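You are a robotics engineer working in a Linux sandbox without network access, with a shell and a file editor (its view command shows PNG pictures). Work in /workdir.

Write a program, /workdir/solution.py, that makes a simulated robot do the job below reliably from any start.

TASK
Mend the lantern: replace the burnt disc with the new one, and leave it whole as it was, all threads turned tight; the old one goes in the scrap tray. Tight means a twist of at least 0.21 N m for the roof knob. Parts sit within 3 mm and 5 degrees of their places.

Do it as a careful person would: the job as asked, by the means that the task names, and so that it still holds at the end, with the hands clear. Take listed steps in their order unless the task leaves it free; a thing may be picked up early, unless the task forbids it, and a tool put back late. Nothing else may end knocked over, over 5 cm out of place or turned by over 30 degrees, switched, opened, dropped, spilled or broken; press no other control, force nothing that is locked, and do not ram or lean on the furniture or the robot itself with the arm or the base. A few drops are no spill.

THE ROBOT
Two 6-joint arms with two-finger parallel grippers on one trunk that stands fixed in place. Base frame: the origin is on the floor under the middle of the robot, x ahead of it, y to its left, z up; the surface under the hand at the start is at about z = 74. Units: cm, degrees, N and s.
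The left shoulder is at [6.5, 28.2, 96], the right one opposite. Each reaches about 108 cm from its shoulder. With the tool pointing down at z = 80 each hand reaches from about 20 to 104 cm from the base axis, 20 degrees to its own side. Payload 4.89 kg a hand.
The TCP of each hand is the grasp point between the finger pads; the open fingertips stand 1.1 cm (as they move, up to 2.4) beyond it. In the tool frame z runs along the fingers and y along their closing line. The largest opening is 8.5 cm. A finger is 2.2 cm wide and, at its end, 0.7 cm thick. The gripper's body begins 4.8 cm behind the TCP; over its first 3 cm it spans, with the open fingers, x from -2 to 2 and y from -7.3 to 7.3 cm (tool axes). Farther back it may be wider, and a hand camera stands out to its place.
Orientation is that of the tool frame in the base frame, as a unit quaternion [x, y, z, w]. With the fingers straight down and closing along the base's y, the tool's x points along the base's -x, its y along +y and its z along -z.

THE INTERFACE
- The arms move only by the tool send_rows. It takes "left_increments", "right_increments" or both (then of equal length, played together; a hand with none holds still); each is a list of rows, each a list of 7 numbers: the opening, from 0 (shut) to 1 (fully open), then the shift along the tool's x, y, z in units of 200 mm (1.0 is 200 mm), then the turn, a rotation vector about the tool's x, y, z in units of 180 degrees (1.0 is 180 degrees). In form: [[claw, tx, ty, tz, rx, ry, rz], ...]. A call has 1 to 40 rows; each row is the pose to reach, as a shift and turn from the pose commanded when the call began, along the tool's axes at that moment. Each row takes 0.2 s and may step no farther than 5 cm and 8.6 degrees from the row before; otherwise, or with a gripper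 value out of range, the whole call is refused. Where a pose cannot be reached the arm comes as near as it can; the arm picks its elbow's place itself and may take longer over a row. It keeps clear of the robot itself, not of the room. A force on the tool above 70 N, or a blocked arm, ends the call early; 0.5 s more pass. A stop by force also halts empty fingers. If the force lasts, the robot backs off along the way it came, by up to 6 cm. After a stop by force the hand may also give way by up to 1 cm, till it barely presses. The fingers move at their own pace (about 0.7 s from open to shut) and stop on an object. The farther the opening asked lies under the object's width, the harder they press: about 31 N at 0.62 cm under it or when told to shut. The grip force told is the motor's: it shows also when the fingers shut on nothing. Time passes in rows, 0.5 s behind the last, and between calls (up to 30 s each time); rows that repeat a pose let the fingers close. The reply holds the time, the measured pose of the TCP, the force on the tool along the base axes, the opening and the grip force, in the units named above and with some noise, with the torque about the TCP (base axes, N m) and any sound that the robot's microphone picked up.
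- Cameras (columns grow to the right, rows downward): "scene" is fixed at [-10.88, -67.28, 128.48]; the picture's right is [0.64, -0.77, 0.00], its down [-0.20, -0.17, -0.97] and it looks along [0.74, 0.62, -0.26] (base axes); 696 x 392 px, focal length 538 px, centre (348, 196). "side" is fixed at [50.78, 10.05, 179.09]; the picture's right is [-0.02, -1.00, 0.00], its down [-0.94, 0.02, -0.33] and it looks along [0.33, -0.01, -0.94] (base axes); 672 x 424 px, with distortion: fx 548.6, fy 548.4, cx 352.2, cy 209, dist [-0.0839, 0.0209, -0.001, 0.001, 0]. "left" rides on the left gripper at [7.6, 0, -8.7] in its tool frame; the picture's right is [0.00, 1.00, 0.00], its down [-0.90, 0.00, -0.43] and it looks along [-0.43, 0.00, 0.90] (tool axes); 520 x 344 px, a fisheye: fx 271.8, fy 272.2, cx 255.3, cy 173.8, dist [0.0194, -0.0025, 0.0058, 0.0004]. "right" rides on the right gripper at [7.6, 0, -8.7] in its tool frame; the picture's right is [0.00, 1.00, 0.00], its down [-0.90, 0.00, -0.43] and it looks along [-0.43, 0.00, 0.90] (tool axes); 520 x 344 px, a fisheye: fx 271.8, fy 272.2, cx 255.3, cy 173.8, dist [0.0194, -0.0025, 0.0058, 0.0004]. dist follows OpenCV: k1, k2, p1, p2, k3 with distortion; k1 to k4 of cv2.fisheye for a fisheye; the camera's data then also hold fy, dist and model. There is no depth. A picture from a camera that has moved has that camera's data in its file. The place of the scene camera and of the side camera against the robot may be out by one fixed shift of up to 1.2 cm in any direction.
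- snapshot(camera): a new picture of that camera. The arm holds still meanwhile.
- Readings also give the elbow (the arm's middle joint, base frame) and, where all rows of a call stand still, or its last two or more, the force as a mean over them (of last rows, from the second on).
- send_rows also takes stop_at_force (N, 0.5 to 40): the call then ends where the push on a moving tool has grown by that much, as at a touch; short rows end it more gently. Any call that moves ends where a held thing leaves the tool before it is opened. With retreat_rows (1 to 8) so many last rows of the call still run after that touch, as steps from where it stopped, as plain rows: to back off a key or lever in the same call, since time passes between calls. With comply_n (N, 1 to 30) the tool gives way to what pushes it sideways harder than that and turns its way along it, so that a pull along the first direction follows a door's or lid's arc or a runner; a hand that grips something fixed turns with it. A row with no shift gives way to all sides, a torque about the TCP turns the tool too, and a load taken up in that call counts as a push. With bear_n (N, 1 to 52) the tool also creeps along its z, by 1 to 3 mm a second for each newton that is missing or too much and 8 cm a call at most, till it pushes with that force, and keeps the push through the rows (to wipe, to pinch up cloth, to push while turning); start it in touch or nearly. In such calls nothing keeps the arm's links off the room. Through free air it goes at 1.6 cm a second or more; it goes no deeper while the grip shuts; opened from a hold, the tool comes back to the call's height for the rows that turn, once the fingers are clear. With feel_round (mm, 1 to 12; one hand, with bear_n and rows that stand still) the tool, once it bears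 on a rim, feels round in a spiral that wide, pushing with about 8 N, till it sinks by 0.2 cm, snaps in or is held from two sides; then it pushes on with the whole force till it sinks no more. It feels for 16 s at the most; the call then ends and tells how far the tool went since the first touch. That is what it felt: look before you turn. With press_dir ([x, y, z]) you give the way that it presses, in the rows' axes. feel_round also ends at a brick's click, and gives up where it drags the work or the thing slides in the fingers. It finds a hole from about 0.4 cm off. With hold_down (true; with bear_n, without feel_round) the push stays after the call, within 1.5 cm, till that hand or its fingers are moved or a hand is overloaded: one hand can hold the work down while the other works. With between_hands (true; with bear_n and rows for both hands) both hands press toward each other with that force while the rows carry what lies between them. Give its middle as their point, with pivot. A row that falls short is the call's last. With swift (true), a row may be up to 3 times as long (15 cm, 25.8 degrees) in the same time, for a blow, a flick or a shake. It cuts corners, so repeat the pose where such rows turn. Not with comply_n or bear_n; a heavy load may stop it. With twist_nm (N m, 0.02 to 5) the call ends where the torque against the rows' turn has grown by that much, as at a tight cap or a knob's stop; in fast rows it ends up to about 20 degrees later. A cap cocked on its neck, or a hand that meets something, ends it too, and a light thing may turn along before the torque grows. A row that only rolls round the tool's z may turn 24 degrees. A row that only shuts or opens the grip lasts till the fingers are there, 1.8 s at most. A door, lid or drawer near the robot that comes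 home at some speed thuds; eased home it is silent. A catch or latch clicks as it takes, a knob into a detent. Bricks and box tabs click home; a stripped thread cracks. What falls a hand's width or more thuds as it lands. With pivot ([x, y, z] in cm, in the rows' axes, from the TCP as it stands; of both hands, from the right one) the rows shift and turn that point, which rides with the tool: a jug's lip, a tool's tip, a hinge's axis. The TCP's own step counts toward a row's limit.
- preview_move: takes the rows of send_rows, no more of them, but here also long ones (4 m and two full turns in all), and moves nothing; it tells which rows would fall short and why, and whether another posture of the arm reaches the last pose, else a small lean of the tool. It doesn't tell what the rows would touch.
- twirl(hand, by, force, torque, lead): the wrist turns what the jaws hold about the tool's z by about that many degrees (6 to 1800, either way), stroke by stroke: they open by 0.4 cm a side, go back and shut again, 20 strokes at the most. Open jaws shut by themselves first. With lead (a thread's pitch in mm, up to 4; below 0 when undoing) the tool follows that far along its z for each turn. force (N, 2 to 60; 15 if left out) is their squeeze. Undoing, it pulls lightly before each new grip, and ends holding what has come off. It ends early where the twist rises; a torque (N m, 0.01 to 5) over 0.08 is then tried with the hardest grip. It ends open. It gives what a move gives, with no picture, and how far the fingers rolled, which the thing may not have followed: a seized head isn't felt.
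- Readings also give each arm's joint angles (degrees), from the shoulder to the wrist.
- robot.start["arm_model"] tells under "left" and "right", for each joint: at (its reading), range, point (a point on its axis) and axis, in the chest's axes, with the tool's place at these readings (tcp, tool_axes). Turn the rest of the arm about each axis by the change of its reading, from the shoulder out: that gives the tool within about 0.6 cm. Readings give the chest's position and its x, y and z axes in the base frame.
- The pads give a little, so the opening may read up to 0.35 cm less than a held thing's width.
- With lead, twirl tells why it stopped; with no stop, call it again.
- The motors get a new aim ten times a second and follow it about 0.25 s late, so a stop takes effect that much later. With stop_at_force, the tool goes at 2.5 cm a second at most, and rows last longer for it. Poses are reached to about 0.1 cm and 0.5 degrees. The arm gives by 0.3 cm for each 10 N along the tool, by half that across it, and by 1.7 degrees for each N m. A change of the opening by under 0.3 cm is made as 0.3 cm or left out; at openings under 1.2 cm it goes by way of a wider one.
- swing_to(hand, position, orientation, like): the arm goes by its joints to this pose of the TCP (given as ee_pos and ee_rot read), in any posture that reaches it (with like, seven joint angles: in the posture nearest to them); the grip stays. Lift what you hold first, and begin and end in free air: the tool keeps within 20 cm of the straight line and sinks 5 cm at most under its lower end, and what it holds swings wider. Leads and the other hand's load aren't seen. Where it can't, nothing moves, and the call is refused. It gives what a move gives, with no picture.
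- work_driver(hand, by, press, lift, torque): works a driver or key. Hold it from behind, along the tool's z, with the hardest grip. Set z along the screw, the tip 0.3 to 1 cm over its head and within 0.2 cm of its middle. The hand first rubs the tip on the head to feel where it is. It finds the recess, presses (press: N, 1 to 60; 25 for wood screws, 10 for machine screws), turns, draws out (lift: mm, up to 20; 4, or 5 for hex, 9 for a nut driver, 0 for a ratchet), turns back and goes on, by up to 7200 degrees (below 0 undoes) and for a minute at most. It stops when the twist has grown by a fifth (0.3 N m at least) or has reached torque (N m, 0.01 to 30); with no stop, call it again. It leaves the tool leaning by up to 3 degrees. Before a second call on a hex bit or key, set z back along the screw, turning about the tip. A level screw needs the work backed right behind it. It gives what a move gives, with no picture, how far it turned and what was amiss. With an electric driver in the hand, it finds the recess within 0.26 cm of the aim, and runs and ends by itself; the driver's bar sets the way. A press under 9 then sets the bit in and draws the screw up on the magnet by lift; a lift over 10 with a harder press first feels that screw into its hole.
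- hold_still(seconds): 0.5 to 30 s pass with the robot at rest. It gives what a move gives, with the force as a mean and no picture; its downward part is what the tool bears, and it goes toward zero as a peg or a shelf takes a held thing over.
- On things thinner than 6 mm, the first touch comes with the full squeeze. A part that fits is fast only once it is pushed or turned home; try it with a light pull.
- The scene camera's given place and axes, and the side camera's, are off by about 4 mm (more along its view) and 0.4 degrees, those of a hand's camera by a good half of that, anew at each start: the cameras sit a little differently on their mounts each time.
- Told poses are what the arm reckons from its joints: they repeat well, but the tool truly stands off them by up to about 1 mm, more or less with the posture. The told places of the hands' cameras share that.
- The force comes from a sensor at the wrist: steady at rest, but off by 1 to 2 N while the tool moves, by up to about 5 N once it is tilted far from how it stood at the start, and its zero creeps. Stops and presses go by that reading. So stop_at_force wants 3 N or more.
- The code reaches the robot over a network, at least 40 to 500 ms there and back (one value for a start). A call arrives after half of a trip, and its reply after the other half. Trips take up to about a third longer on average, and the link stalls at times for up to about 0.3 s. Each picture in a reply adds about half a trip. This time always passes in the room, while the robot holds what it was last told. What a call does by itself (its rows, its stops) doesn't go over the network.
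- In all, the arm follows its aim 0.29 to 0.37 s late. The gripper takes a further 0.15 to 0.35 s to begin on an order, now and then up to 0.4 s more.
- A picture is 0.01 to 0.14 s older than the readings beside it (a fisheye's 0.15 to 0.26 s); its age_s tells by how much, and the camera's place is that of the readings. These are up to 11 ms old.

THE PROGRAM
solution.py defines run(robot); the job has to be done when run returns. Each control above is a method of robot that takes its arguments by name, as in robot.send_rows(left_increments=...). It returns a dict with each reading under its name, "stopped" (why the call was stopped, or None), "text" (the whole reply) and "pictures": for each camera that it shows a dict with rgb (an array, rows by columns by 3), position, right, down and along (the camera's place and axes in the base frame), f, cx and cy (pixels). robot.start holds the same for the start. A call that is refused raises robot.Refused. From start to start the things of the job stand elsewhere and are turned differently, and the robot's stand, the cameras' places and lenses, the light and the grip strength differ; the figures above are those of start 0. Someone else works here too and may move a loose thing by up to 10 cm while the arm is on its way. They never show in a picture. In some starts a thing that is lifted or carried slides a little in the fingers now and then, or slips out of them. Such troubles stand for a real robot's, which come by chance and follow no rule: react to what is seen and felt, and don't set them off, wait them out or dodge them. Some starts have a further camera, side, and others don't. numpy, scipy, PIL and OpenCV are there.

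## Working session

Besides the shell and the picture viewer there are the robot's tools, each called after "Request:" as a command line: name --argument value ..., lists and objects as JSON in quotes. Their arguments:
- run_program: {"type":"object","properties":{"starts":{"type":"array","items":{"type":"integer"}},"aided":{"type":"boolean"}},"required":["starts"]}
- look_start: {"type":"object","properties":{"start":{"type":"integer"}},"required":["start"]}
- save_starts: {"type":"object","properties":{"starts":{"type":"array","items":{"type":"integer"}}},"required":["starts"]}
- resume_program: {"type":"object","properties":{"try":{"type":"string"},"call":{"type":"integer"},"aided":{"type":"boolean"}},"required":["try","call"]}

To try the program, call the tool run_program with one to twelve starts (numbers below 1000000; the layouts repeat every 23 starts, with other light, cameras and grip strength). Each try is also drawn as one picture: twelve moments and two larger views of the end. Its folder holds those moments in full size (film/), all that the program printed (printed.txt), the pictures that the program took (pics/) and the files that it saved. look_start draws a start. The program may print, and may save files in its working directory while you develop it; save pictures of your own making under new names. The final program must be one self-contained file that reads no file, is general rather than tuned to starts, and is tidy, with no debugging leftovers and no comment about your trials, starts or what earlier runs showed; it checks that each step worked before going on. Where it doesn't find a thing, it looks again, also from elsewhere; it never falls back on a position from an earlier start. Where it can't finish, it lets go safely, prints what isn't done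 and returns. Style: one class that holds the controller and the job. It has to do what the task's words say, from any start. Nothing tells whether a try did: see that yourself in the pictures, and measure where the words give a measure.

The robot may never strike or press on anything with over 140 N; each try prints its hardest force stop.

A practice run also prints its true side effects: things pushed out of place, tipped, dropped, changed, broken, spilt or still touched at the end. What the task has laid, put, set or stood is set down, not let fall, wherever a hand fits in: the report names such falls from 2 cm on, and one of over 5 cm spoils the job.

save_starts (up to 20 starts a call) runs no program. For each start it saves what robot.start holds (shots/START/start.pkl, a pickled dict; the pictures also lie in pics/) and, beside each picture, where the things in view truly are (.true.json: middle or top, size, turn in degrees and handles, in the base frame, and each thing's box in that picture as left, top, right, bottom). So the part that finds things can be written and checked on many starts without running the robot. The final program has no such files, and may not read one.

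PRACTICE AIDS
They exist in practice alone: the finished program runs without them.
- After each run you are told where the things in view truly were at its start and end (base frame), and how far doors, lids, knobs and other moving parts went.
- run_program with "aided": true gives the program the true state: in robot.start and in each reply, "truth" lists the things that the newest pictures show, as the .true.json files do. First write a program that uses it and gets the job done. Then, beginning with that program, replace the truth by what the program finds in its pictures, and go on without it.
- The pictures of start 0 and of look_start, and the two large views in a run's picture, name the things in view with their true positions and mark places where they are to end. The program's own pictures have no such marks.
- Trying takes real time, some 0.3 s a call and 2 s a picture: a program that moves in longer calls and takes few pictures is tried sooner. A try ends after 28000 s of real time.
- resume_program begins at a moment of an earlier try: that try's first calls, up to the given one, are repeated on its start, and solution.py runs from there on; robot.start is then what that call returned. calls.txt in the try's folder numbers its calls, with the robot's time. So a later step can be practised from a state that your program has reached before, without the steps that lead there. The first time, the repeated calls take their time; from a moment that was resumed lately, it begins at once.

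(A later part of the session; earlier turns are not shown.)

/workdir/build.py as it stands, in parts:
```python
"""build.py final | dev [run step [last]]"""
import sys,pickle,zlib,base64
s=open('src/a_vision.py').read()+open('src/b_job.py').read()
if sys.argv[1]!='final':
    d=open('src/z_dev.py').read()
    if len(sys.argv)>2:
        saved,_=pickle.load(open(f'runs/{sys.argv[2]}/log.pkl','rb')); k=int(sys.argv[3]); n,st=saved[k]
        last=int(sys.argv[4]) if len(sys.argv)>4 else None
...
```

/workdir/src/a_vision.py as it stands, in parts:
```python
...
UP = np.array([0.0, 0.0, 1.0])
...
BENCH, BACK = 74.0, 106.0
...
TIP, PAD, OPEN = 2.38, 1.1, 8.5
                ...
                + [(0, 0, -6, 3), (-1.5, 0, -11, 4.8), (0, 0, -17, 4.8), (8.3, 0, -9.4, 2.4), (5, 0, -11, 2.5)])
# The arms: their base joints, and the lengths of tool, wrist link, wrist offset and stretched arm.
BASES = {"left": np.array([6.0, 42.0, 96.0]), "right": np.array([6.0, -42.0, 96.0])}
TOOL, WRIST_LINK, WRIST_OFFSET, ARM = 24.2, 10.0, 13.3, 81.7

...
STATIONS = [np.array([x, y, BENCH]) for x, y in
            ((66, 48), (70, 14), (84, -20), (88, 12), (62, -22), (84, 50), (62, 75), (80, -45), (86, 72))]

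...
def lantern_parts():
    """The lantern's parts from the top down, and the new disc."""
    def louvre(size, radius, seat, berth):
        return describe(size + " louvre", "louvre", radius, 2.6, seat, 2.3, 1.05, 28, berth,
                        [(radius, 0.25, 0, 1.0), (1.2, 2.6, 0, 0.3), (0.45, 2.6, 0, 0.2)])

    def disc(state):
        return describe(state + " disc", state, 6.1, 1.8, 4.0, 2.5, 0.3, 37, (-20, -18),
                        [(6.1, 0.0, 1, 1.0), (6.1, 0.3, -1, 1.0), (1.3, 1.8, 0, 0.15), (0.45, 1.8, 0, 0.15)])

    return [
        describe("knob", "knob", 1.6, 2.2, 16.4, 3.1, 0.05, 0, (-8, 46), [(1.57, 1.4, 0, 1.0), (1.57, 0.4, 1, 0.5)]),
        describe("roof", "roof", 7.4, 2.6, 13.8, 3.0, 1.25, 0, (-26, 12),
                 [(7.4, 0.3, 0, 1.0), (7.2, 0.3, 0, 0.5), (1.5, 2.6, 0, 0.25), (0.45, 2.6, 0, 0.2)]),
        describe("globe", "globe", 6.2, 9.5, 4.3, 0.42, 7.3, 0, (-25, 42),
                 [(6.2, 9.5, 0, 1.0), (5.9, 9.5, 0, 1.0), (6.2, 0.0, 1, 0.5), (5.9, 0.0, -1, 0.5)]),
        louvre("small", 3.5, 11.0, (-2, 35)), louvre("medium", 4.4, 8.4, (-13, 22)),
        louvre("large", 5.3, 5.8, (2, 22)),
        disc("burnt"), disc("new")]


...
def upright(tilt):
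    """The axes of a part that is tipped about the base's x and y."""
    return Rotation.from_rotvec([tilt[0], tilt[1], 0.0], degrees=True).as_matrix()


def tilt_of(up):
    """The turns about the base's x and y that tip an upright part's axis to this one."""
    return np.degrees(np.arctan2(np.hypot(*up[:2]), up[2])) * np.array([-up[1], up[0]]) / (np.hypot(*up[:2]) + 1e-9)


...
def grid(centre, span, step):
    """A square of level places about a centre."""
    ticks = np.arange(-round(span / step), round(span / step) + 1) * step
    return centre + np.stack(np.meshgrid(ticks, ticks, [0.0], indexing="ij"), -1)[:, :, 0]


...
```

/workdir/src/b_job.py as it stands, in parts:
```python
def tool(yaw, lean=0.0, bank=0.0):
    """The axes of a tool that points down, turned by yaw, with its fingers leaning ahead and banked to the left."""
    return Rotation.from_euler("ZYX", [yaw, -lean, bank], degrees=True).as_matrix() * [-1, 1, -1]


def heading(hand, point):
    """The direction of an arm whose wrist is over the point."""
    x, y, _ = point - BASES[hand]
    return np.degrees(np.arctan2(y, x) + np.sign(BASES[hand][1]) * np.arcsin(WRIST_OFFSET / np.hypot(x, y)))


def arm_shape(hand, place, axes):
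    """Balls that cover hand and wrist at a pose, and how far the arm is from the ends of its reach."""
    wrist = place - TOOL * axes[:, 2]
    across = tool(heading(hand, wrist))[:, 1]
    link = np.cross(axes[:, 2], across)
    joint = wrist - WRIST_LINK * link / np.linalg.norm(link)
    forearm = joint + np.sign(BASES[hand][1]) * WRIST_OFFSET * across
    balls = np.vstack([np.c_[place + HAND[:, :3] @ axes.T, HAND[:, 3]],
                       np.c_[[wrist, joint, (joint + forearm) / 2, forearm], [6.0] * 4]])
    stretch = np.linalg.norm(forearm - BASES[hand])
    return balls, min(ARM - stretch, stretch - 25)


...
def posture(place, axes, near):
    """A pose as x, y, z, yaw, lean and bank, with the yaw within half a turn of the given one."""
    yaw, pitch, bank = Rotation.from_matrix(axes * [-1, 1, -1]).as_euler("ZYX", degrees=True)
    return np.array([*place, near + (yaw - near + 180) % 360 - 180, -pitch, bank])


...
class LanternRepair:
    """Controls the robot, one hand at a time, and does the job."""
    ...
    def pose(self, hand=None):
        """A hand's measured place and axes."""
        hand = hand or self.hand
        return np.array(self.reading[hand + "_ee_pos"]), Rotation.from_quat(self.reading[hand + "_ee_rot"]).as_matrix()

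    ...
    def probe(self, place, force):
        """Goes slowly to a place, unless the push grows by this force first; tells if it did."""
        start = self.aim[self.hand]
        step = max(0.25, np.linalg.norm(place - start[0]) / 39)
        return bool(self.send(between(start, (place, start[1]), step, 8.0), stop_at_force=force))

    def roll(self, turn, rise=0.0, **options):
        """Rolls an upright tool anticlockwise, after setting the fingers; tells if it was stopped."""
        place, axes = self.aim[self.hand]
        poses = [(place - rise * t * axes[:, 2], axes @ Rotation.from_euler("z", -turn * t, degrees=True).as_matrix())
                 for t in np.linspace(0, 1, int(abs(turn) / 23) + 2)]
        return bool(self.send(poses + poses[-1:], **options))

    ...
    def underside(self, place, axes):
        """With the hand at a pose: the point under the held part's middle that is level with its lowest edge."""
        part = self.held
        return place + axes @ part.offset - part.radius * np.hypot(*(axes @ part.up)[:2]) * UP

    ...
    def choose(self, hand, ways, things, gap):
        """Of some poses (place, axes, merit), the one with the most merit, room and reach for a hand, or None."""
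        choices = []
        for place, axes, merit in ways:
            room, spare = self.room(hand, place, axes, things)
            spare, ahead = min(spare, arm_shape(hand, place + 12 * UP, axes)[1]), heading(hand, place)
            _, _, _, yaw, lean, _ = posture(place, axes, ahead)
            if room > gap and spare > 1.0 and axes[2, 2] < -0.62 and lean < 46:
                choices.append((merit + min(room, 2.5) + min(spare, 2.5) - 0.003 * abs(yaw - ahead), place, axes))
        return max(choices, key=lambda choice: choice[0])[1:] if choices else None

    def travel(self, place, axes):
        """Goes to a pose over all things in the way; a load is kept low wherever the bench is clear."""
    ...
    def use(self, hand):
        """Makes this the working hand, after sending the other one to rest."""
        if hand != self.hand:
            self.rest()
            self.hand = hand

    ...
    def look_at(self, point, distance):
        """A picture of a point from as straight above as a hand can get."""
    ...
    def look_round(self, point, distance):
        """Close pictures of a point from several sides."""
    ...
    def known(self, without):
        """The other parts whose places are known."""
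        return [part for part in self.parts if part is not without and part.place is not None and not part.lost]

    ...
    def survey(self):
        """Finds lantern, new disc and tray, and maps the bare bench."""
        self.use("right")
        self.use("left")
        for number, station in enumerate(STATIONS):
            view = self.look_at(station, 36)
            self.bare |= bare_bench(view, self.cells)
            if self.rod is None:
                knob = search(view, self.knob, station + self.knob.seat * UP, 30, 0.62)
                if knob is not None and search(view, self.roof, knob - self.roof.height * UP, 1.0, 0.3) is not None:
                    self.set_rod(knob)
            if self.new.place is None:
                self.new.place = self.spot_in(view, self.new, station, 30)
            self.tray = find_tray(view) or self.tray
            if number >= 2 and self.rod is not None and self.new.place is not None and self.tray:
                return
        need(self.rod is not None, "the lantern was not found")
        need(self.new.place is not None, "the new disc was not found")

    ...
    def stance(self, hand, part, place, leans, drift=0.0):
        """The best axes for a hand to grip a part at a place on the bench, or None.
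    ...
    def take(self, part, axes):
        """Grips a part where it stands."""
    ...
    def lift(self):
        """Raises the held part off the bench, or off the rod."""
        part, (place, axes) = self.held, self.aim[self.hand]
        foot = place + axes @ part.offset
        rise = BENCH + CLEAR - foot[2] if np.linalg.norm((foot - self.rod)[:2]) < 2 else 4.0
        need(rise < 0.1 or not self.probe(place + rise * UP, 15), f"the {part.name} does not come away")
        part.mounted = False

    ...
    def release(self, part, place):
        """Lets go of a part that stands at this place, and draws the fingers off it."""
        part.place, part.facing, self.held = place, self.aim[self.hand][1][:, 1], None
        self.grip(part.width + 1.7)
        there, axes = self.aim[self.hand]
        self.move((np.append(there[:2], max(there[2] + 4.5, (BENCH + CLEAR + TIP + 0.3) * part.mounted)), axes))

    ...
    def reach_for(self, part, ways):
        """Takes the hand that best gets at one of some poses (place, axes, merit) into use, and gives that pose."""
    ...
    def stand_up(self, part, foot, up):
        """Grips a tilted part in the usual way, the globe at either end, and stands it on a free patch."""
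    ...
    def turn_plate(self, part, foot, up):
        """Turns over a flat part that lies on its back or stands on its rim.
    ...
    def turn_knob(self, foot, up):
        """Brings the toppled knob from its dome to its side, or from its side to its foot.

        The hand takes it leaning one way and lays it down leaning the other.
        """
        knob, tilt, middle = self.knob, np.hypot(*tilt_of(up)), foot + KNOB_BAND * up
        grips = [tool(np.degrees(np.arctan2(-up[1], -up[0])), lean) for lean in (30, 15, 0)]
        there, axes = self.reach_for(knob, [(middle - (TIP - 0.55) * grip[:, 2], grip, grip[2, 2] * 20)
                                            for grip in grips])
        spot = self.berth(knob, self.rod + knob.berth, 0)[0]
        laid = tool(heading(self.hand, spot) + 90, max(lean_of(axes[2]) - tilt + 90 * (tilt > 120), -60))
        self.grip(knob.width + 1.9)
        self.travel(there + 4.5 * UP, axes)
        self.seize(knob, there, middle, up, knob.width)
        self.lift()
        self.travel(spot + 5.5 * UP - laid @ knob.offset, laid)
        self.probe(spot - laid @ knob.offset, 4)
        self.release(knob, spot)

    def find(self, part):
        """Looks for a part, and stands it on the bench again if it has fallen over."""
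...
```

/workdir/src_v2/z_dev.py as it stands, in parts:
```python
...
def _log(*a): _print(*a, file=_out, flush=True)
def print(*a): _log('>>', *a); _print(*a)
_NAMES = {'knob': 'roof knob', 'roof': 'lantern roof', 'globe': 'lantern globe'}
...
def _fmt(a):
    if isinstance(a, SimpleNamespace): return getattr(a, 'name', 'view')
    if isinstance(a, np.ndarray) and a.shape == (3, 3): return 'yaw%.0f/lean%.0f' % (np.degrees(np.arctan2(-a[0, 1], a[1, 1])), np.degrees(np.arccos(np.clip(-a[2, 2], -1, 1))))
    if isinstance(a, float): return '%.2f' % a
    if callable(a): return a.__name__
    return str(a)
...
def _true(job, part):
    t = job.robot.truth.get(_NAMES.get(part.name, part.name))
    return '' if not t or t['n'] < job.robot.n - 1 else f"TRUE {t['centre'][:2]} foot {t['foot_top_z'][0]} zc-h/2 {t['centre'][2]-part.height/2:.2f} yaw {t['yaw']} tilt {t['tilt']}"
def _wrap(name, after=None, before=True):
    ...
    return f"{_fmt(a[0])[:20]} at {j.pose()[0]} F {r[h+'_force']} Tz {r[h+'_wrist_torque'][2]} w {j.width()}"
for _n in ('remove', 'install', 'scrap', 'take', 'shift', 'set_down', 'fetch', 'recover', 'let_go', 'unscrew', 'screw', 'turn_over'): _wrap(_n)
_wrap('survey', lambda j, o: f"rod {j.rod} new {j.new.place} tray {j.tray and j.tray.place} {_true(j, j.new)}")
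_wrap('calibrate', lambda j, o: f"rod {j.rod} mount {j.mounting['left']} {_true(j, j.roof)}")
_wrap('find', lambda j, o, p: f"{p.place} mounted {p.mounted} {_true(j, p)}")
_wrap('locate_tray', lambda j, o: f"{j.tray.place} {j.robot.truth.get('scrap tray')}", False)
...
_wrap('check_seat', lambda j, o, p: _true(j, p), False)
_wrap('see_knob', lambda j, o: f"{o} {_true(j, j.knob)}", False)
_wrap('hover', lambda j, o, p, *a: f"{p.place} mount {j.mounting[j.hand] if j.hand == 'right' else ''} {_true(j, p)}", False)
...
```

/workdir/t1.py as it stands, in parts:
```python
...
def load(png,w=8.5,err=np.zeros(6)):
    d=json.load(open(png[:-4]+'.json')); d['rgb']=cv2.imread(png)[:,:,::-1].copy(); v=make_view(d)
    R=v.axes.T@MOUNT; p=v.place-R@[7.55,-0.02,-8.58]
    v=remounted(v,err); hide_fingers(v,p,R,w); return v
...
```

```bash
cd /workdir && python3 - <<'E'
p='src/b_job.py'; s=open(p).read()
def rep(a,b,n=1):
    global s
    assert s.count(a)==n,(s.count(a),a)
    s=s.replace(a,b)
rep('''    """Balls that cover hand and wrist at a pose, and how far the arm is from the ends of its reach."""''','''    """Balls that cover hand and wrist at a pose, and how far arm and wrist are from the ends of their ranges."""''')
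rep('''    return balls, min(ARM - stretch, stretch - 25)''','''    roll = np.degrees(np.arctan2(across @ axes[:, 0], across @ axes[:, 1]))
    return balls, min(ARM - stretch, stretch - 25, (WRIST_ROLL - abs(roll)) / 10)''')
rep('''            spare, ahead = min(spare, arm_shape(hand, place + 12 * UP, axes)[1]), heading(hand, place)
            _, _, _, yaw, lean, _ = posture(place, axes, ahead)
            if room > gap and spare > 1.0 and axes[2, 2] < -0.62 and lean < 46:
                choices.append((merit + min(room, 2.5) + min(spare, 2.5) - 0.003 * abs(yaw - ahead), place, axes))''','''            spare = min(spare, arm_shape(hand, place + 12 * UP, axes)[1])
            if room > gap and spare > 1.0 and axes[2, 2] < -0.62 and axes[2, 0] > -0.72:
                choices.append((merit + min(room, 2.5) + min(spare, 2.5), place, axes))''')
rep('''        """Of some poses (place, axes, merit), the one with the most merit, room and reach for a hand, or None."""''',
'''        """Of some poses (place, axes, merit), the one with the most merit, room and reach for a hand, or None.

        The tool must be steep enough to keep the wrist and the camera off the bench.
        """''')
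rep('''        grips = [tool(np.degrees(np.arctan2(-up[1], -up[0])), lean) for lean in (30, 15, 0)]
        there, axes = self.reach_for(knob, [(middle - (TIP - 0.55) * grip[:, 2], grip, grip[2, 2] * 20)
                                            for grip in grips])
''','''        grips = [(tool(np.degrees(np.arctan2(-up[1], -up[0])) + turn, lean), 0.1 * lean - 0.3 * abs(turn))
                 for turn, lean in product((0, -12, 12, -24, 24), (30, 15, 0))]
        there, axes = self.reach_for(knob, [(middle - (TIP - 0.55) * grip[:, 2], grip, merit) for grip, merit in grips])
''')
open(p,'w').write(s)
p='src/a_vision.py'; s=open(p).read()
rep('''# The arms: their base joints, and the lengths of tool, wrist link, wrist offset and stretched arm.''','''# The arms: their base joints, the lengths of tool, wrist link, wrist offset and stretched arm, the wrist's roll.''')
rep("TOOL, WRIST_LINK, WRIST_OFFSET, ARM = 24.2, 10.0, 13.3, 81.7","TOOL, WRIST_LINK, WRIST_OFFSET, ARM, WRIST_ROLL = 24.2, 10.0, 13.3, 81.7, 172.0")
open(p,'w').write(s)
E
for b in "{'kn':(6,24),'ro':(-26,10),'gl':(-22,52),'sm':(-6,28),'me':(-13,16),'la':(-16,-6),'wide':1}" "{'kn':(-30,28),'ro':(-26,8),'gl':(-16,54),'sm':(10,30),'me':(-3,24),'la':(-15,17),'wide':1}" "{'kn':(-24,26),'ro':(-19,6),'gl':(-12,54),'sm':(12,26),'me':(0,24),'la':(-13,19)}"; do echo $b; python3 t3.py "$b" | cut -d' ' -f2- | awk 'NR%3==0 || /mean/'; done
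```

```text
{'kn':(6,24),'ro':(-26,10),'gl':(-22,52),'sm':(-6,28),'me':(-13,16),'la':(-16,-6),'wide':1}
20 [-22.  -2.] k6,24^14 r-24,17 g-22,52 s-6,28 m-12,-14 l-25,-21 b-18,-36 
20 [-10. -20.] k6,24^14 r-25,10 g-22,52 s-6,28 m-19,26 l-22,-8 b12,-17 
20 [ -7. -16.] k6,24^14 r-25,10 g-22,52 s-6,28 m-19,26 l-22,-8 b-20,-27 
20 [-20. -12.] k6,24^14 r-25,10 g-22,52 s-6,28 m-19,26 l-16,-33 b-20,-49 
20 [-18.  -7.] k6,24^14 r-25,14 g-22,52 s-6,28 m18,30 l-16,-30 b12,-17 
10 [-16. -19.] k4,24^14 r-25,10 g-22,52 s-6,28 m-19,26 l-29,-30 b-17,-42 
way 32.62468213439283 high 20
{'kn':(-30,28),'ro':(-26,8),'gl':(-16,54),'sm':(10,30),'me':(-3,24),'la':(-15,17),'wide':1}
20 [-22.  -2.] k-30,28 r-21,17 g-19,58 s10,30 m-3,24 l-12,-15 b-26,-24 
20 [-10. -20.] k-30,28 r-25,8 g-18,53 s10,30 m-3,24 l-18,25 b-26,-13 
20 [ -7. -16.] k-30,28 r-25,8 g-18,53 s10,30 m-3,24 l-18,25 b-24,-18 
20 [-20. -12.] k-30,28 r-25,8 g-18,53 s10,30 m-3,24 l-18,25 b-16,-37 
20 [-18.  -7.] k-30,28 r-23,13 g-18,53 s10,30 m-3,24 l10,-18 b-17,-37 
10 [-16. -19.] k-30,28 r-25,8 g-16,54 s8,32 m-3,24 l-18,25 b-28,-32 
way 34.459574689198426 high 3
{'kn':(-24,26),'ro':(-19,6),'gl':(-12,54),'sm':(12,26),'me':(0,24),'la':(-13,19)}
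20 [-22.  -2.] k-24,26 r-15,15 g0,42 s9,23^11 m-12,-14 l-18,37^11 b-25,-23 
20 [-10. -20.] k-24,26 r-18,8 g-19,58 s12,27 m-1,24 l12,-15 b-26,-25 
20 [ -7. -16.] k-24,26 r-18,8 g-19,58 s11,26 m-2,24 l12,-15 b-24,-19 
20 [-20. -12.] k-24,26 r-18,8 g-13,45 s11,26 m-1,21 l12,-15 b-16,-37 
20 [-18.  -7.] k-24,26 r-19,12 g-18,60 s11,26 m-2,24 l11,-17 b-17,-37 
10 [-16. -19.] k-24,26 r-19,6 g-12,54 s7,31 m-2,21 l-13,31^11 b-28,-32 
way 31.758371375728743 high 7
```

```bash
cd /workdir && python3 - <<'E'
def rep(a,b,n=1):
    global s
    assert s.count(a)==n,(s.count(a),a)
    s=s.replace(a,b)
p='src/a_vision.py'; s=open(p).read()
rep("3.1, 0.05, 0, (-8, 46), [","3.1, 0.05, 0, (4, 24), [")
rep("1.25, 0, (-26, 12),","1.25, 0, (-25, 10),")
rep("7.3, 0, (-25, 42),","7.3, 0, (-20, 52),")
rep('11.0, (-2, 35)), louvre("medium", 4.4, 8.4, (-13, 22)),','11.0, (-7, 28)), louvre("medium", 4.4, 8.4, (-18, 24)),')
rep('5.8, (2, 22)),','5.8, (-18, -6)),')
rep("""            ((66, 48), (70, 14), (84, -20), (88, 12), (62, -22), (84, 50), (62, 75), (80, -45), (86, 72))]""",
"""            ((66, 48), (58, 20), (70, 14), (84, -20), (88, 12), (62, -22), (84, 50), (62, 75), (80, -45), (86, 72))]""")
open(p,'w').write(s)
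p='src/b_job.py'; s=open(p).read()
rep("if number >= 2 and self.rod","if number >= 3 and self.rod")
open(p,'w').write(s)
p='src/z_dev.py'; s=open(p).read()
rep("'unscrew', 'screw', 'turn_over'): _wrap(_n)","'unscrew', 'screw', 'turn_knob', 'turn_plate', 'stand_up'): _wrap(_n)")
rep("_wrap('find', lambda j, o, p: f\"{p.place} mounted {p.mounted} {_true(j, p)}\")","_wrap('locate', lambda j, o, p: f\"{p.place} mounted {p.mounted} lost {p.lost} {_true(j, p)}\")")
rep("_wrap('see_knob', lambda j, o: f\"{o} {_true(j, j.knob)}\", False)","_wrap('inspect', lambda j, o, p, near: (f\"mid {o[0] + p.height / 2 * o[1]} tilt {np.hypot(*tilt_of(o[1])):.1f} up {o[1]}\" if o else 'None') + ' ' + _true(j, p), False)\n_wrap('reach_for', lambda j, o, *a: f'{j.hand} {o[0]} {_fmt(o[1])}', False)")
rep("""    if isinstance(a, np.ndarray) and a.shape == (3, 3): return 'yaw%.0f/lean%.0f' % (np.degrees(np.arctan2(-a[0, 1], a[1, 1])), np.degrees(np.arccos(np.clip(-a[2, 2], -1, 1))))""",
"""    if isinstance(a, np.ndarray) and a.shape == (3, 3): return 'yaw%.0f/lean%.0f/bank%.0f' % tuple(posture(UP, a, 0)[3:])
    if isinstance(a, list): return f'[{len(a)}]'""")
rep("""f"TRUE {t['centre'][:2]} foot {t['foot_top_z'][0]} zc-h/2""","""f"TRUE {t['centre']} zc-h/2""")
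open(p,'w').write(s)
s=open('build.py').read()
s=s.replace("    if len(sys.argv)>2:\n","    if len(sys.argv)==3: d+=open(sys.argv[2]).read()\n    if len(sys.argv)>3:\n")
open('build.py','w').write(s)
E
cat > x_drop.py <<'E'

# practice only: lets parts fall on purpose, to exercise the recovery
import os as _os
_rng = np.random.default_rng(int.from_bytes(_os.urandom(4), 'little'))
_send, _drops, _quiet = LanternRepair.send, {}, [False]
CHANCE, MOST, TOPPLE = 0.3, 2, 2
def _look_true(job, part):
    job.use('left'); job.look_at(np.append(job.pose()[0][:2], BENCH), 30)
    t = job.robot.truth.get(_NAMES.get(part.name, part.name)); _log('LANDED', part.name, _true(job, part))
    if _true(job, part) and (t['tilt'] > 1 or t['centre'][2] - part.height / 2 > 74.2) and np.linalg.norm(t['centre'][:2] - job.rod[:2]) > 0.5:
        _log('SAMPLE', part.name, job.robot.n); job.look_round(np.array(t['centre']), 7.5 if part is job.knob else 15)
def _dropping(job, poses, **options):
    part = job.held
    if part and not part.lost and not _quiet[0] and set(options) <= {'stop_at_force'} and _drops.get(part.name, 0) < MOST and len(poses) > 2:
        high = [k for k, (p, a) in enumerate(poses[:-1]) if k and (p + a @ part.offset)[2] > BENCH + 10 and (np.linalg.norm((p + a @ part.offset - job.rod)[:2]) > 0.6 or part is job.knob)]
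        if high and _rng.random() < CHANCE:
            k = int(_rng.choice(high)); _drops[part.name] = _drops.get(part.name, 0) + 1
            place, axes = job.aim[job.hand]; poses = poses[:k + 4]
            rows = [[float(v) for v in ((part.width + 0.9) / OPEN * (i >= k - 2), *((t - place) @ axes / 20), *(Rotation.from_matrix(axes.T @ a).as_rotvec() / np.pi))] for i, (t, a) in enumerate(poses)]
            job.reading = job.robot.send_rows(**{job.hand + '_increments': rows}); job.aim[job.hand] = job.pose()
            _log('DROP', part.name, 'from', poses[k][0] + poses[k][1] @ part.offset - job.rod)
            foot = job.foot(); job.held = None; part.place, part.lost = np.append(foot[:2], BENCH), True; job.claw[job.hand] = (part.width + 0.9) / OPEN
            _look_true(job, part)
            raise RuntimeError(f'(dropped {part.name})')
    return _send(job, poses, **options)
LanternRepair.send = _dropping
def topple(job, part):
    _quiet[0] = True
    try:
        job.find(part); job.use('left')
        if part.mounted: return
        axes = job.stance('left', part, part.place, [45]); spot = part.place.copy()
        if axes is None: return
        laid = tool(heading('left', spot) + _rng.choice([-100, -70, 70, 100]), -45 if part is job.globe else -62)
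        job.take(part, axes); job.lift(); part.lost = True
        low = spot - job.underside(0, laid)
        job.travel(low + 3 * UP, laid); job.probe(low - 0.3 * UP, 3); job.release(part, spot)
        _log('TOPPLED', part.name); _look_true(job, part)
    finally: _quiet[0] = False
_steps = LanternRepair.steps
def _more(job):
    steps = _steps(job)
    for part in [job.parts[i] for i in _rng.choice([1, 2, 3, 4, 5, 6], TOPPLE, replace=False)]:
        at = max(i for i, s in enumerate(steps) if s[1:] and s[1] is part)
        steps.insert(at, (_ft.wraps(topple)(lambda p: topple(job, p)), part))
    return steps
LanternRepair.steps = _more
E
python3 build.py dev x_drop.py && python3 t3.py "{'wide':1}" | cut -d' ' -f2- | awk 'NR%3==0 || /mean/' && python3 -m pyflakes solution.py 2>&1 | head
```

```text
20 [-22.  -2.] k4,24^14 r-24,17 g-20,52 s-7,28 m15,29 l-12,-15 b-26,-24 
20 [-10. -20.] k4,24^14 r-25,10 g-20,52 s-7,28 m-20,27 l-22,-8 b12,-17 
20 [ -7. -16.] k4,24^14 r-25,10 g-20,52 s-7,28 m-20,27 l-22,-8 b-20,-27 
20 [-20. -12.] k4,24^14 r-25,10 g-20,52 s-7,28 m-20,27 l-16,-33 b-20,-49 
20 [-18.  -7.] k4,24^14 r-23,13 g-20,52 s-7,28 m15,29 l-16,-30 b12,-17 
10 [-16. -19.] k4,24^14 r-25,10 g-20,52 s-7,28 m-20,27 l-29,-30 b-17,-42 
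way 32.81338270689945 high 20
python3.13: No module named pyflakes
```

```bash
cd /workdir && cat > q4.py <<'E'
from rp import *
import time
st=pickle.load(open('runs/016_start30/log.pkl','rb'))[0][9][1]
class Fake:
    class Refused(Exception): pass
    def __init__(s,j): s.j=j; s.p={h:j.aim[h] for h in BASES}; s.w={h:8.5 for h in BASES}; s.track=[]; s.jy={h:posture(*j.aim[h],0)[3] for h in BASES}
    def read(s):
        r={'stopped':None}
        for h,(p,a) in s.p.items(): r.update({h+'_ee_pos':p,h+'_ee_rot':Rotation.from_matrix(a).as_quat(),h+'_grip_width':s.w[h],h+'_joint angles':[0,s.jy[h]]})
        return r
    def send_rows(s,**k):
        h='left' if 'left_increments' in k else 'right'; p,a=s.p[h]; assert len(k[h+'_increments'])<=40
        for r in k[h+'_increments']:
            q=(p+a@np.array(r[1:4])*20,a@Rotation.from_rotvec(np.array(r[4:])*np.pi).as_matrix())
            assert np.linalg.norm(q[0]-s.p[h][0])<5
            s.p[h]=q; s.jy[h]=posture(*q,s.jy[h])[3]; s.w[h]=max(r[0]*8.5,s.width); b,sp=arm_shape(h,*q)
            s.track.append((sp,(b[6:,2]-b[6:,3]).min()-74,s.j.underside(*q)[2]-74 if s.j.held else 99))
            if 'stop_at_force' in k and s.j.held and s.track[-1][2]<-0.05 and s.track[-1][2]<s.track[-2][2]-.01: break
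        return s.read()
rng=np.random.default_rng(0); bad=0
for i in range(60):
    j=LanternRepair.__new__(LanternRepair); vars(j).update(pickle.loads(st)); j.cells=grid(np.array([75.0, 20.0, BENCH]), 70, 1.0); j.span=0
    f=j.robot=Fake(j); j.reading=f.read(); j.sense=lambda:None
    part=j.parts[i%7]; f.width=part.width; way=rng.uniform(0,6.3); d=rng.uniform(9+part.radius,20); c=j.rod+d*np.array([np.cos(way),np.sin(way),0])
    if any(np.linalg.norm((o.place-c)[:2])<o.radius+part.radius for o in j.known(part)): continue
    tilt=rng.choice([90,153]) if part is j.knob else rng.choice([90,20]) if part is j.globe else rng.choice([180,180,150,80,25])
    w=rng.uniform(0,6.3); up=upright(tilt*np.array([np.cos(w),np.sin(w)]))[:,2]
    foot=c+UP*(part.radius*np.hypot(*up[:2])+(part.height if tilt==180 else 0)); 
    if part is j.knob: foot=c+1.5*UP-.9*up
    part.lost=True; part.place=c; t=time.time()
    try:
        if part is j.globe or up[2]>.5: j.stand_up(part,foot,up)
        elif part is j.knob: j.turn_knob(foot,up)
        else: j.turn_plate(part,foot,up)
        print(part.name,tilt,(c-j.rod)[:2].round(),j.hand,'min spare/body/load',np.min(f.track,0),len(f.track),'%.1fs'%(time.time()-t))
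    except RuntimeError as e: print(part.name,tilt,(c-j.rod)[:2].round(),'FAIL',e,up)
E
python3 q4.py
```

```text
knob 90 [ -8. -10.] left min spare/body/load [ 3.95  0.57 -0.08] 110 0.2s
roof 180 [-6. 17.] left min spare/body/load [-0.07  1.98 -9.02] 153 0.2s
globe 20 [13. 13.] left min spare/body/load [ 1.23  7.68 -0.25] 96 0.1s
medium louvre 80 [18. -2.] left min spare/body/load [ 1.07  4.28 -0.06] 139 0.2s
burnt disc 25 [12. 14.] left min spare/body/load [ 3.95  1.14 -0.25] 97 0.1s
knob 153 [-19.   2.] left min spare/body/load [ 3.95  1.82 -0.1 ] 103 0.2s
roof 180 [-12.  14.] left min spare/body/load [-0.07  1.98 -9.02] 153 0.2s
burnt disc 180 [ 1. 19.] left min spare/body/load [ 3.46  2.08 -8.76] 151 0.2s
knob 153 [-6. 10.] left min spare/body/load [ 3.95  4.68 -0.1 ] 108 0.2s
roof 150 [ 2. 16.] left min spare/body/load [-3.82  1.98 -9.02] 145 0.1s
globe 20 [ 5. 15.] left min spare/body/load [ 3.95  7.68 -0.25] 93 0.1s
medium louvre 150 [15. -5.] left min spare/body/load [ 3.43  2.23 -5.5 ] 93 0.1s
globe 20 [17. -5.] left min spare/body/load [ 3.72  7.68 -0.25] 92 0.1s
burnt disc 80 [14. 12.] left min spare/body/load [ 3.95  2.08 -8.19] 127 0.1s
knob 90 [11. -2.] FAIL no hand gets at the fallen knob [-0.1  -0.99 -0.  ]
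roof 25 [16. -4.] left min spare/body/load [-4.23  4.95 -0.25] 113 0.2s
large louvre 80 [-2. 17.] left min spare/body/load [ 3.95  2.14 -6.16] 110 0.2s
burnt disc 150 [18.  5.] left min spare/body/load [ 3.46  2.08 -7.96] 133 0.2s
knob 90 [17.  3.] left min spare/body/load [ 3.95  0.82 -0.15] 109 0.2s
globe 90 [18.  8.] left min spare/body/load [-5.32  7.68 -0.25] 104 0.2s
medium louvre 80 [17. -3.] FAIL no hand gets at the fallen medium louvre [ 0.98 -0.05  0.17]
burnt disc 180 [12. 12.] left min spare/body/load [ 0.93  2.08 -8.29] 140 0.2s
burnt disc 180 [10. 14.] left min spare/body/load [ 1.93  2.08 -8.26] 142 0.2s
```

Request:
run_program --starts '[46,47,48,49,50,51,52,53,54,55,56,57]' --aided true

```text
start 46: the program ran to its end; ended at 2081 s after 621 calls; force stops 0; side effects: none; picture: runs/017_start46/film.png
truly, at the start (base frame, cm): new disc middle [83.5, 6.6, 74.9], turned -160.0 degrees; large louvre middle [86.0, 25.0, 81.1], turned -90.0 degrees; medium louvre middle [86.0, 25.0, 83.7], turned -90.0 degrees; lantern globe middle [86.0, 25.0, 83.0], turned -90.0 degrees; lantern roof middle [86.0, 25.0, 89.1], turned -90.0 degrees; roof knob middle [86.0, 25.0, 91.5], turned -90.0 degrees; burnt disc middle [86.0, 25.0, 78.9], turned -90.0 degrees; scrap tray top [91.0, -13.5, 74.4], turned -90.0 degrees
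truly, at the end (base frame, cm): new disc middle [86.0, 24.9, 78.9], turned -160.0 degrees; large louvre middle [86.1, 25.0, 81.1], turned -58.0 degrees; medium louvre middle [86.1, 25.0, 83.7], turned 154.0 degrees; small louvre middle [85.9, 25.0, 86.3], turned -90.0 degrees; lantern globe middle [64.7, 79.7, 80.2], turned 54.0 degrees; lantern roof middle [61.0, 34.9, 75.3], turned -89.0 degrees; roof knob middle [89.9, 48.8, 75.1], turned 32.0 degrees; burnt disc middle [59.0, 5.0, 74.9], turned -90.0 degrees; scrap tray top [91.0, -13.5, 74.4], turned -90.0 degrees
(dropped knob)
(dropped knob)
(dropped medium louvre)
(dropped large louvre)
the fingers did not get the large louvre
no hand gets at the fallen large louvre
the fingers did not get the medium louvre
(dropped medium louvre)
the fingers met something on their way to the globe
the fingers did not get the globe
the fingers did not get the globe
solution.py:480: RuntimeWarning: invalid value encountered in arcsin
  return np.degrees(np.arctan2(y, x) + np.sign(BASES[hand][1]) * np.arcsin(WRIST_OFFSET / np.hypot(x, y)))
the fingers did not get the globe
the fingers did not get the globe
the fingers did not get the globe
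Not done: install the globe, install the roof, install the knob, scrap the burnt disc

start 47: the program ran to its end; ended at 1899 s after 557 calls; force stops 0; side effects: none; picture: runs/017_start47/film.png
truly, at the start (base frame, cm): new disc middle [63.7, 18.1, 74.9], turned -159.0 degrees; large louvre middle [86.0, 20.0, 81.1], turned -90.0 degrees; medium louvre middle [86.0, 20.0, 83.7], turned -90.0 degrees; lantern globe middle [86.0, 20.0, 83.0], turned -90.0 degrees; lantern roof middle [86.0, 20.0, 89.1], turned -90.0 degrees; roof knob middle [86.0, 20.0, 91.5], turned -90.0 degrees; burnt disc middle [86.0, 20.0, 78.9], turned -90.0 degrees; scrap tray top [91.0, -18.5, 74.4], turned -90.0 degrees
truly, at the end (base frame, cm): new disc middle [86.1, 20.0, 78.9], turned -164.0 degrees; large louvre middle [85.9, 20.0, 81.1], turned -40.0 degrees; medium louvre middle [86.1, 20.0, 83.7], turned -89.0 degrees; small louvre middle [79.2, 52.1, 75.7], turned -58.0 degrees; lantern globe middle [66.0, 72.0, 78.7], turned -89.0 degrees; lantern roof middle [63.1, 37.0, 75.3], turned -90.0 degrees; roof knob middle [89.8, 44.0, 75.1], turned 15.0 degrees; burnt disc middle [60.0, -4.1, 74.9], turned -102.0 degrees; scrap tray top [91.0, -18.5, 74.4], turned -90.0 degrees
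(dropped knob)
(dropped small louvre)
no hand gets at the fallen small louvre
(dropped large louvre)
(dropped burnt disc)
no hand gets at the fallen small louvre
no hand gets at the fallen small louvre
no hand gets at the fallen small louvre
no hand gets at the fallen small louvre
no hand gets at the fallen small louvre
no hand gets at the fallen small louvre
Not done: install the small louvre, install the globe, topple the roof, install the roof, install the knob, scrap the burnt disc

start 48: the program ran to its end; ended at 2072 s after 652 calls; force stops 0; side effects: none; picture: runs/017_start48/film.png
truly, at the start (base frame, cm): new disc middle [68.4, 13.5, 74.9], turned -111.0 degrees; large louvre middle [86.0, 20.0, 81.1], turned -90.0 degrees; medium louvre middle [86.0, 20.0, 83.7], turned -90.0 degrees; lantern globe middle [86.0, 20.0, 83.0], turned -90.0 degrees; lantern roof middle [86.0, 20.0, 89.1], turned -90.0 degrees; roof knob middle [86.0, 20.0, 91.5], turned -90.0 degrees; burnt disc middle [86.0, 20.0, 78.9], turned -90.0 degrees; scrap tray top [91.0, -18.5, 74.4], turned -90.0 degrees
truly, at the end (base frame, cm): new disc middle [86.1, 20.0, 78.9], turned 16.0 degrees; large louvre middle [86.1, 20.0, 81.1], turned -141.0 degrees; medium louvre middle [86.0, 20.0, 83.7], turned 151.0 degrees; small louvre middle [86.1, 20.0, 86.3], turned 61.0 degrees; lantern globe middle [86.1, 20.0, 83.0], turned -86.0 degrees; lantern roof middle [86.0, 20.0, 89.1], turned 27.0 degrees; roof knob middle [86.0, 20.0, 91.5], turned 101.0 degrees; burnt disc middle [91.9, -18.5, 75.3], turned -82.0 degrees; scrap tray top [91.0, -18.6, 74.4], turned -90.0 degrees
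(dropped knob)
(dropped knob)
(dropped roof)
(dropped roof)
the roof slipped out of the fingers
the globe slipped out of the fingers
(dropped small louvre)
(dropped large louvre)
the fingers did not get the large louvre
(dropped new disc)
the new disc does not go down to its seat
(dropped medium louvre)
(dropped small louvre)
The lantern is mended, and the burnt disc lies in the scrap tray.

start 49: the program ran to its end; ended at 576 s after 189 calls; force stops 0; side effects: none; picture: runs/017_start49/film.png
truly, at the start (base frame, cm): new disc middle [73.3, 5.8, 74.9], turned -76.0 degrees; large louvre middle [86.0, 20.0, 81.1], turned -90.0 degrees; medium louvre middle [86.0, 20.0, 83.7], turned -90.0 degrees; lantern globe middle [86.0, 20.0, 83.0], turned -90.0 degrees; lantern roof middle [86.0, 20.0, 89.1], turned -90.0 degrees; roof knob middle [86.0, 20.0, 91.5], turned -90.0 degrees; burnt disc middle [86.0, 20.0, 78.9], turned -90.0 degrees; scrap tray top [91.0, -18.5, 74.4], turned -90.0 degrees
truly, at the end (base frame, cm): new disc middle [73.3, 5.8, 74.9], turned -76.0 degrees; large louvre middle [85.9, 20.0, 81.1], turned -89.0 degrees; medium louvre middle [86.0, 19.9, 83.7], turned -88.0 degrees; small louvre middle [86.0, 20.0, 86.3], turned -89.0 degrees; lantern globe middle [85.9, 20.0, 83.0], turned -83.0 degrees; lantern roof middle [61.0, 30.0, 75.3], turned -90.0 degrees; roof knob middle [90.0, 44.0, 75.1], turned 60.0 degrees; burnt disc middle [86.0, 20.0, 78.9], turned -90.0 degrees; scrap tray top [91.0, -18.5, 74.4], turned -90.0 degrees
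(dropped knob)
(dropped knob)
(dropped globe)
no hand gets at the fallen globe
no hand gets at the fallen globe
no hand gets at the fallen globe
no hand gets at the fallen globe
no hand gets at the fallen globe
Not done: remove the globe, remove the small louvre, remove the medium louvre, remove the large louvre, remove the burnt disc, install the new disc, topple the large louvre, install the large louvre, install the medium louvre, install the small louvre, install the globe, install the roof, install the knob, topple the burnt disc, scrap the burnt disc

start 50: the program ran to its end; ended at 2317 s after 689 calls; force stops 1, the hardest at 145 N; side effects: ln knob was dropped, not set down; ln globe was dropped, not set down; ln disc was dropped, not set down; ln hat was dropped, not set down; picture: runs/017_start50/film.png
truly, at the start (base frame, cm): new disc middle [92.6, -5.1, 74.9], turned -170.0 degrees; large louvre middle [86.0, 15.0, 81.1], turned -90.0 degrees; medium louvre middle [86.0, 15.0, 83.7], turned -90.0 degrees; lantern globe middle [86.0, 15.0, 83.0], turned -90.0 degrees; lantern roof middle [86.0, 15.0, 89.1], turned -90.0 degrees; roof knob middle [86.0, 15.0, 91.5], turned -90.0 degrees; burnt disc middle [86.0, 15.0, 78.9], turned -90.0 degrees; scrap tray top [91.0, -23.5, 74.4], turned -90.0 degrees
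truly, at the end (base frame, cm): new disc middle [86.0, 15.0, 78.9], turned -110.0 degrees; large louvre middle [86.0, 15.0, 81.1], turned -154.0 degrees; medium louvre middle [86.0, 15.0, 83.7], turned -79.0 degrees; small louvre middle [86.0, 15.1, 86.3], turned 145.0 degrees; lantern globe middle [85.9, 15.1, 83.0], turned 114.0 degrees; lantern roof middle [86.0, 15.0, 89.1], turned 13.0 degrees; roof knob middle [86.0, 15.0, 91.5], turned 12.0 degrees; burnt disc middle [91.1, -23.4, 75.3], turned -85.0 degrees; scrap tray top [91.0, -23.5, 74.4], turned -90.0 degrees
(dropped knob)
the knob does not stand up
(dropped roof)
(dropped globe)
(dropped small louvre)
(dropped large louvre)
(dropped new disc)
a move was stopped: stopped in row 21 (left hand): the force on the tool passed its limit at 145 N (the readings are from after the stop); the commanded pose is now the measured one
(dropped large louvre)
The lantern is mended, and the burnt disc lies in the scrap tray.

start 51: the program ran to its end; ended at 2049 s after 629 calls; force stops 0; side effects: none; picture: runs/017_start51/film.png
truly, at the start (base frame, cm): new disc middle [90.8, -1.2, 74.9], turned 136.0 degrees; large louvre middle [86.0, 15.0, 81.1], turned -90.0 degrees; medium louvre middle [86.0, 15.0, 83.7], turned -90.0 degrees; lantern globe middle [86.0, 15.0, 83.0], turned -90.0 degrees; lantern roof middle [86.0, 15.0, 89.1], turned -90.0 degrees; roof knob middle [86.0, 15.0, 91.5], turned -90.0 degrees; burnt disc middle [86.0, 15.0, 78.9], turned -90.0 degrees; scrap tray top [91.0, -23.5, 74.4], turned -90.0 degrees
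truly, at the end (base frame, cm): new disc middle [86.0, 15.0, 78.9], turned 147.0 degrees; large louvre middle [86.0, 14.9, 81.1], turned -108.0 degrees; medium louvre middle [86.1, 15.0, 83.7], turned 18.0 degrees; small louvre middle [86.1, 15.0, 86.3], turned -78.0 degrees; lantern globe middle [64.5, 71.6, 80.2], turned 55.0 degrees; lantern roof middle [60.9, 25.0, 75.3], turned -90.0 degrees; roof knob middle [89.9, 38.9, 75.1], turned -136.0 degrees; burnt disc middle [65.0, -7.0, 74.9], turned -167.0 degrees; scrap tray top [91.0, -23.5, 74.4], turned -90.0 degrees
(dropped knob)
(dropped knob)
(dropped small louvre)
(dropped burnt disc)
(dropped large louvre)
the fingers did not get the globe
the fingers did not get the globe
the fingers met something on their way to the globe
the fingers did not get the globe
the fingers did not get the globe
the fingers did not get the globe
Not done: install the globe, install the roof, install the knob, scrap the burnt disc

start 52: the program ran to its end; ended at 1640 s after 577 calls; force stops 0; side effects: none; picture: runs/017_start52/film.png
truly, at the start (base frame, cm): new disc middle [97.7, 7.0, 74.9], turned -92.0 degrees; large louvre middle [86.0, 25.0, 81.1], turned -90.0 degrees; medium louvre middle [86.0, 25.0, 83.7], turned -90.0 degrees; lantern globe middle [86.0, 25.0, 83.0], turned -90.0 degrees; lantern roof middle [86.0, 25.0, 89.1], turned -90.0 degrees; roof knob middle [86.0, 25.0, 91.5], turned -90.0 degrees; burnt disc middle [86.0, 25.0, 78.9], turned -90.0 degrees; scrap tray top [91.0, -13.5, 74.4], turned -90.0 degrees
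truly, at the end (base frame, cm): new disc middle [86.0, 25.0, 78.9], turned -115.0 degrees; large louvre middle [86.1, 25.0, 81.1], turned 20.0 degrees; medium louvre middle [86.0, 25.0, 83.7], turned -101.0 degrees; small louvre middle [85.9, 25.0, 86.3], turned -90.0 degrees; lantern globe middle [86.1, 24.9, 83.0], turned -89.0 degrees; lantern roof middle [86.0, 25.0, 89.1], turned -99.0 degrees; roof knob middle [88.0, 37.1, 75.1], turned -133.0 degrees; burnt disc middle [69.0, -9.1, 74.9], turned -92.0 degrees; scrap tray top [91.0, -13.5, 74.4], turned -90.0 degrees
(dropped medium louvre)
the burnt disc slipped out of the fingers
(dropped large louvre)
the large louvre slipped out of the fingers
(dropped large louvre)
(dropped knob)
the knob was not found
the knob was not found
the knob was not found
the knob was not found
the knob was not found
Not done: install the knob, topple the burnt disc, scrap the burnt disc

start 53: the program ran to its end; ended at 1894 s after 545 calls; force stops 0; side effects: none; picture: runs/017_start53/film.png
truly, at the start (base frame, cm): new disc middle [76.6, 0.3, 74.9], turned -86.0 degrees; large louvre middle [86.0, 20.0, 81.1], turned -90.0 degrees; medium louvre middle [86.0, 20.0, 83.7], turned -90.0 degrees; lantern globe middle [86.0, 20.0, 83.0], turned -90.0 degrees; lantern roof middle [86.0, 20.0, 89.1], turned -90.0 degrees; roof knob middle [86.0, 20.0, 91.5], turned -90.0 degrees; burnt disc middle [86.0, 20.0, 78.9], turned -90.0 degrees; scrap tray top [91.0, -18.5, 74.4], turned -90.0 degrees
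truly, at the end (base frame, cm): new disc middle [86.0, 19.9, 78.9], turned -86.0 degrees; large louvre middle [86.0, 20.0, 81.1], turned -53.0 degrees; medium louvre middle [86.1, 20.0, 83.7], turned -162.0 degrees; small louvre middle [86.0, 19.9, 86.3], turned -89.0 degrees; lantern globe middle [86.0, 19.9, 83.0], turned -90.0 degrees; lantern roof middle [86.0, 20.0, 89.1], turned -89.0 degrees; roof knob middle [86.0, 20.0, 91.5], turned 91.0 degrees; burnt disc middle [91.2, -18.8, 75.3], turned -58.0 degrees; scrap tray top [91.0, -18.5, 74.4], turned -90.0 degrees
(dropped knob)
(dropped knob)
the globe slipped out of the fingers
the burnt disc slipped out of the fingers
the large louvre slipped out of the fingers
the medium louvre slipped out of the fingers
(dropped medium louvre)
(dropped roof)
the burnt disc slipped out of the fingers
The lantern is mended, and the burnt disc lies in the scrap tray.

start 54: the program ran to its end; ended at 529 s after 175 calls; force stops 0; side effects: none; picture: runs/017_start54/film.png
truly, at the start (base frame, cm): new disc middle [67.0, 2.7, 74.9], turned -151.0 degrees; large louvre middle [86.0, 15.0, 81.1], turned -90.0 degrees; medium louvre middle [86.0, 15.0, 83.7], turned -90.0 degrees; lantern globe middle [86.0, 15.0, 83.0], turned -90.0 degrees; lantern roof middle [86.0, 15.0, 89.1], turned -90.0 degrees; roof knob middle [86.0, 15.0, 91.5], turned -90.0 degrees; burnt disc middle [86.0, 15.0, 78.9], turned -90.0 degrees; scrap tray top [91.0, -23.5, 74.4], turned -90.0 degrees
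truly, at the end (base frame, cm): new disc middle [67.0, 2.7, 74.9], turned -151.0 degrees; large louvre middle [86.0, 15.0, 81.1], turned -85.0 degrees; medium louvre middle [85.9, 15.0, 83.7], turned -87.0 degrees; small louvre middle [86.0, 14.9, 86.3], turned -88.0 degrees; lantern globe middle [86.0, 14.8, 83.0], turned -87.0 degrees; lantern roof middle [74.0, 22.2, 75.3], turned -80.0 degrees; roof knob middle [89.9, 39.0, 75.1], turned 11.0 degrees; burnt disc middle [86.0, 15.0, 78.9], turned -90.0 degrees; scrap tray top [91.0, -23.5, 74.4], turned -90.0 degrees
(dropped knob)
(dropped knob)
(dropped roof)
(dropped globe)
no hand gets at the fallen globe
no hand gets at the fallen globe
no hand gets at the fallen globe
no hand gets at the fallen globe
no hand gets at the fallen globe
Not done: remove the globe, remove the small louvre, remove the medium louvre, remove the large louvre, remove the burnt disc, install the new disc, install the large louvre, install the medium louvre, install the small louvre, install the globe, topple the roof, install the roof, install the knob, topple the burnt disc, scrap the burnt disc

start 55: the program ran to its end; ended at 1537 s after 497 calls; force stops 0; side effects: none; picture: runs/017_start55/film.png
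truly, at the start (base frame, cm): new disc middle [84.8, 10.2, 74.9], turned -108.0 degrees; large louvre middle [86.0, 30.0, 81.1], turned -90.0 degrees; medium louvre middle [86.0, 30.0, 83.7], turned -90.0 degrees; lantern globe middle [86.0, 30.0, 83.0], turned -90.0 degrees; lantern roof middle [86.0, 30.0, 89.1], turned -90.0 degrees; roof knob middle [86.0, 30.0, 91.5], turned -90.0 degrees; burnt disc middle [86.0, 30.0, 78.9], turned -90.0 degrees; scrap tray top [91.0, -8.5, 74.4], turned -90.0 degrees
truly, at the end (base frame, cm): new disc middle [86.1, 30.0, 78.9], turned -94.0 degrees; large louvre middle [86.1, 30.0, 81.1], turned 114.0 degrees; medium louvre middle [86.1, 30.0, 83.7], turned 159.0 degrees; lantern globe middle [86.0, 30.0, 83.0], turned -93.0 degrees; lantern roof middle [86.1, 30.0, 89.1], turned -90.0 degrees; roof knob middle [86.0, 30.0, 91.5], turned -65.0 degrees; burnt disc middle [91.3, -8.5, 75.3], turned -90.0 degrees; scrap tray top [91.0, -8.5, 74.4], turned -90.0 degrees
(dropped small louvre)
(dropped large louvre)
(dropped medium louvre)
(dropped small louvre)
(dropped roof)
The lantern is mended, and the burnt disc lies in the scrap tray.

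start 56: the program ran to its end; ended at 380 s after 129 calls; force stops 0; side effects: none; picture: runs/017_start56/film.png
truly, at the start (base frame, cm): new disc middle [79.6, 4.3, 74.9], turned -13.0 degrees; large louvre middle [86.0, 20.0, 81.1], turned -90.0 degrees; medium louvre middle [86.0, 20.0, 83.7], turned -90.0 degrees; lantern globe middle [86.0, 20.0, 83.0], turned -90.0 degrees; lantern roof middle [86.0, 20.0, 89.1], turned -90.0 degrees; roof knob middle [86.0, 20.0, 91.5], turned -90.0 degrees; burnt disc middle [86.0, 20.0, 78.9], turned -90.0 degrees; scrap tray top [91.0, -18.5, 74.4], turned -90.0 degrees
truly, at the end (base frame, cm): new disc middle [79.6, 4.3, 74.9], turned -13.0 degrees; large louvre middle [86.0, 20.0, 81.1], turned -92.0 degrees; medium louvre middle [86.0, 20.0, 83.7], turned -92.0 degrees; small louvre middle [86.0, 20.0, 86.3], turned -92.0 degrees; lantern globe middle [86.0, 19.9, 83.0], turned -61.0 degrees; lantern roof middle [61.0, 29.9, 75.3], turned -89.0 degrees; roof knob middle [90.0, 43.9, 75.1], turned 152.0 degrees; burnt disc middle [86.0, 20.0, 78.9], turned -90.0 degrees; scrap tray top [91.0, -18.5, 74.4], turned -90.0 degrees
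(dropped globe)
no hand gets at the fallen globe
no hand gets at the fallen globe
no hand gets at the fallen globe
no hand gets at the fallen globe
no hand gets at the fallen globe
Not done: remove the globe, remove the small louvre, remove the medium louvre, remove the large louvre, remove the burnt disc, install the new disc, install the large louvre, install the medium louvre, topple the small louvre, install the small louvre, install the globe, install the roof, install the knob, topple the burnt disc, scrap the burnt disc

start 57: the program ran to its end; ended at 1905 s after 593 calls; force stops 0; side effects: none; picture: runs/017_start57/film.png
truly, at the start (base frame, cm): new disc middle [64.6, 2.2, 74.9], turned 174.0 degrees; large louvre middle [86.0, 10.0, 81.1], turned -90.0 degrees; medium louvre middle [86.0, 10.0, 83.7], turned -90.0 degrees; lantern globe middle [86.0, 10.0, 83.0], turned -90.0 degrees; lantern roof middle [86.0, 10.0, 89.1], turned -90.0 degrees; roof knob middle [86.0, 10.0, 91.5], turned -90.0 degrees; burnt disc middle [86.0, 10.0, 78.9], turned -90.0 degrees; scrap tray top [91.0, -28.5, 74.4], turned -90.0 degrees
truly, at the end (base frame, cm): new disc middle [86.1, 10.0, 78.9], turned 168.0 degrees; large louvre middle [86.0, 10.0, 81.1], turned -81.0 degrees; medium louvre middle [86.0, 10.0, 83.7], turned 27.0 degrees; small louvre middle [86.0, 10.1, 86.3], turned -171.0 degrees; lantern globe middle [64.6, 66.4, 80.2], turned 65.0 degrees; lantern roof middle [61.0, 21.0, 75.3], turned -90.0 degrees; roof knob middle [89.9, 34.0, 75.1], turned 9.0 degrees; burnt disc middle [65.0, -21.0, 74.9], turned -113.0 degrees; scrap tray top [91.0, -28.5, 74.4], turned -90.0 degrees
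(dropped knob)
(dropped knob)
(dropped small louvre)
(dropped medium louvre)
(dropped burnt disc)
(dropped new disc)
(dropped new disc)
(dropped small louvre)
the fingers met something on their way to the globe
no hand gets at the fallen globe
the fingers did not get the globe
no hand gets at the fallen globe
no hand gets at the fallen globe
no hand gets at the fallen globe
Not done: install the globe, install the roof, install the knob, scrap the burnt disc
```

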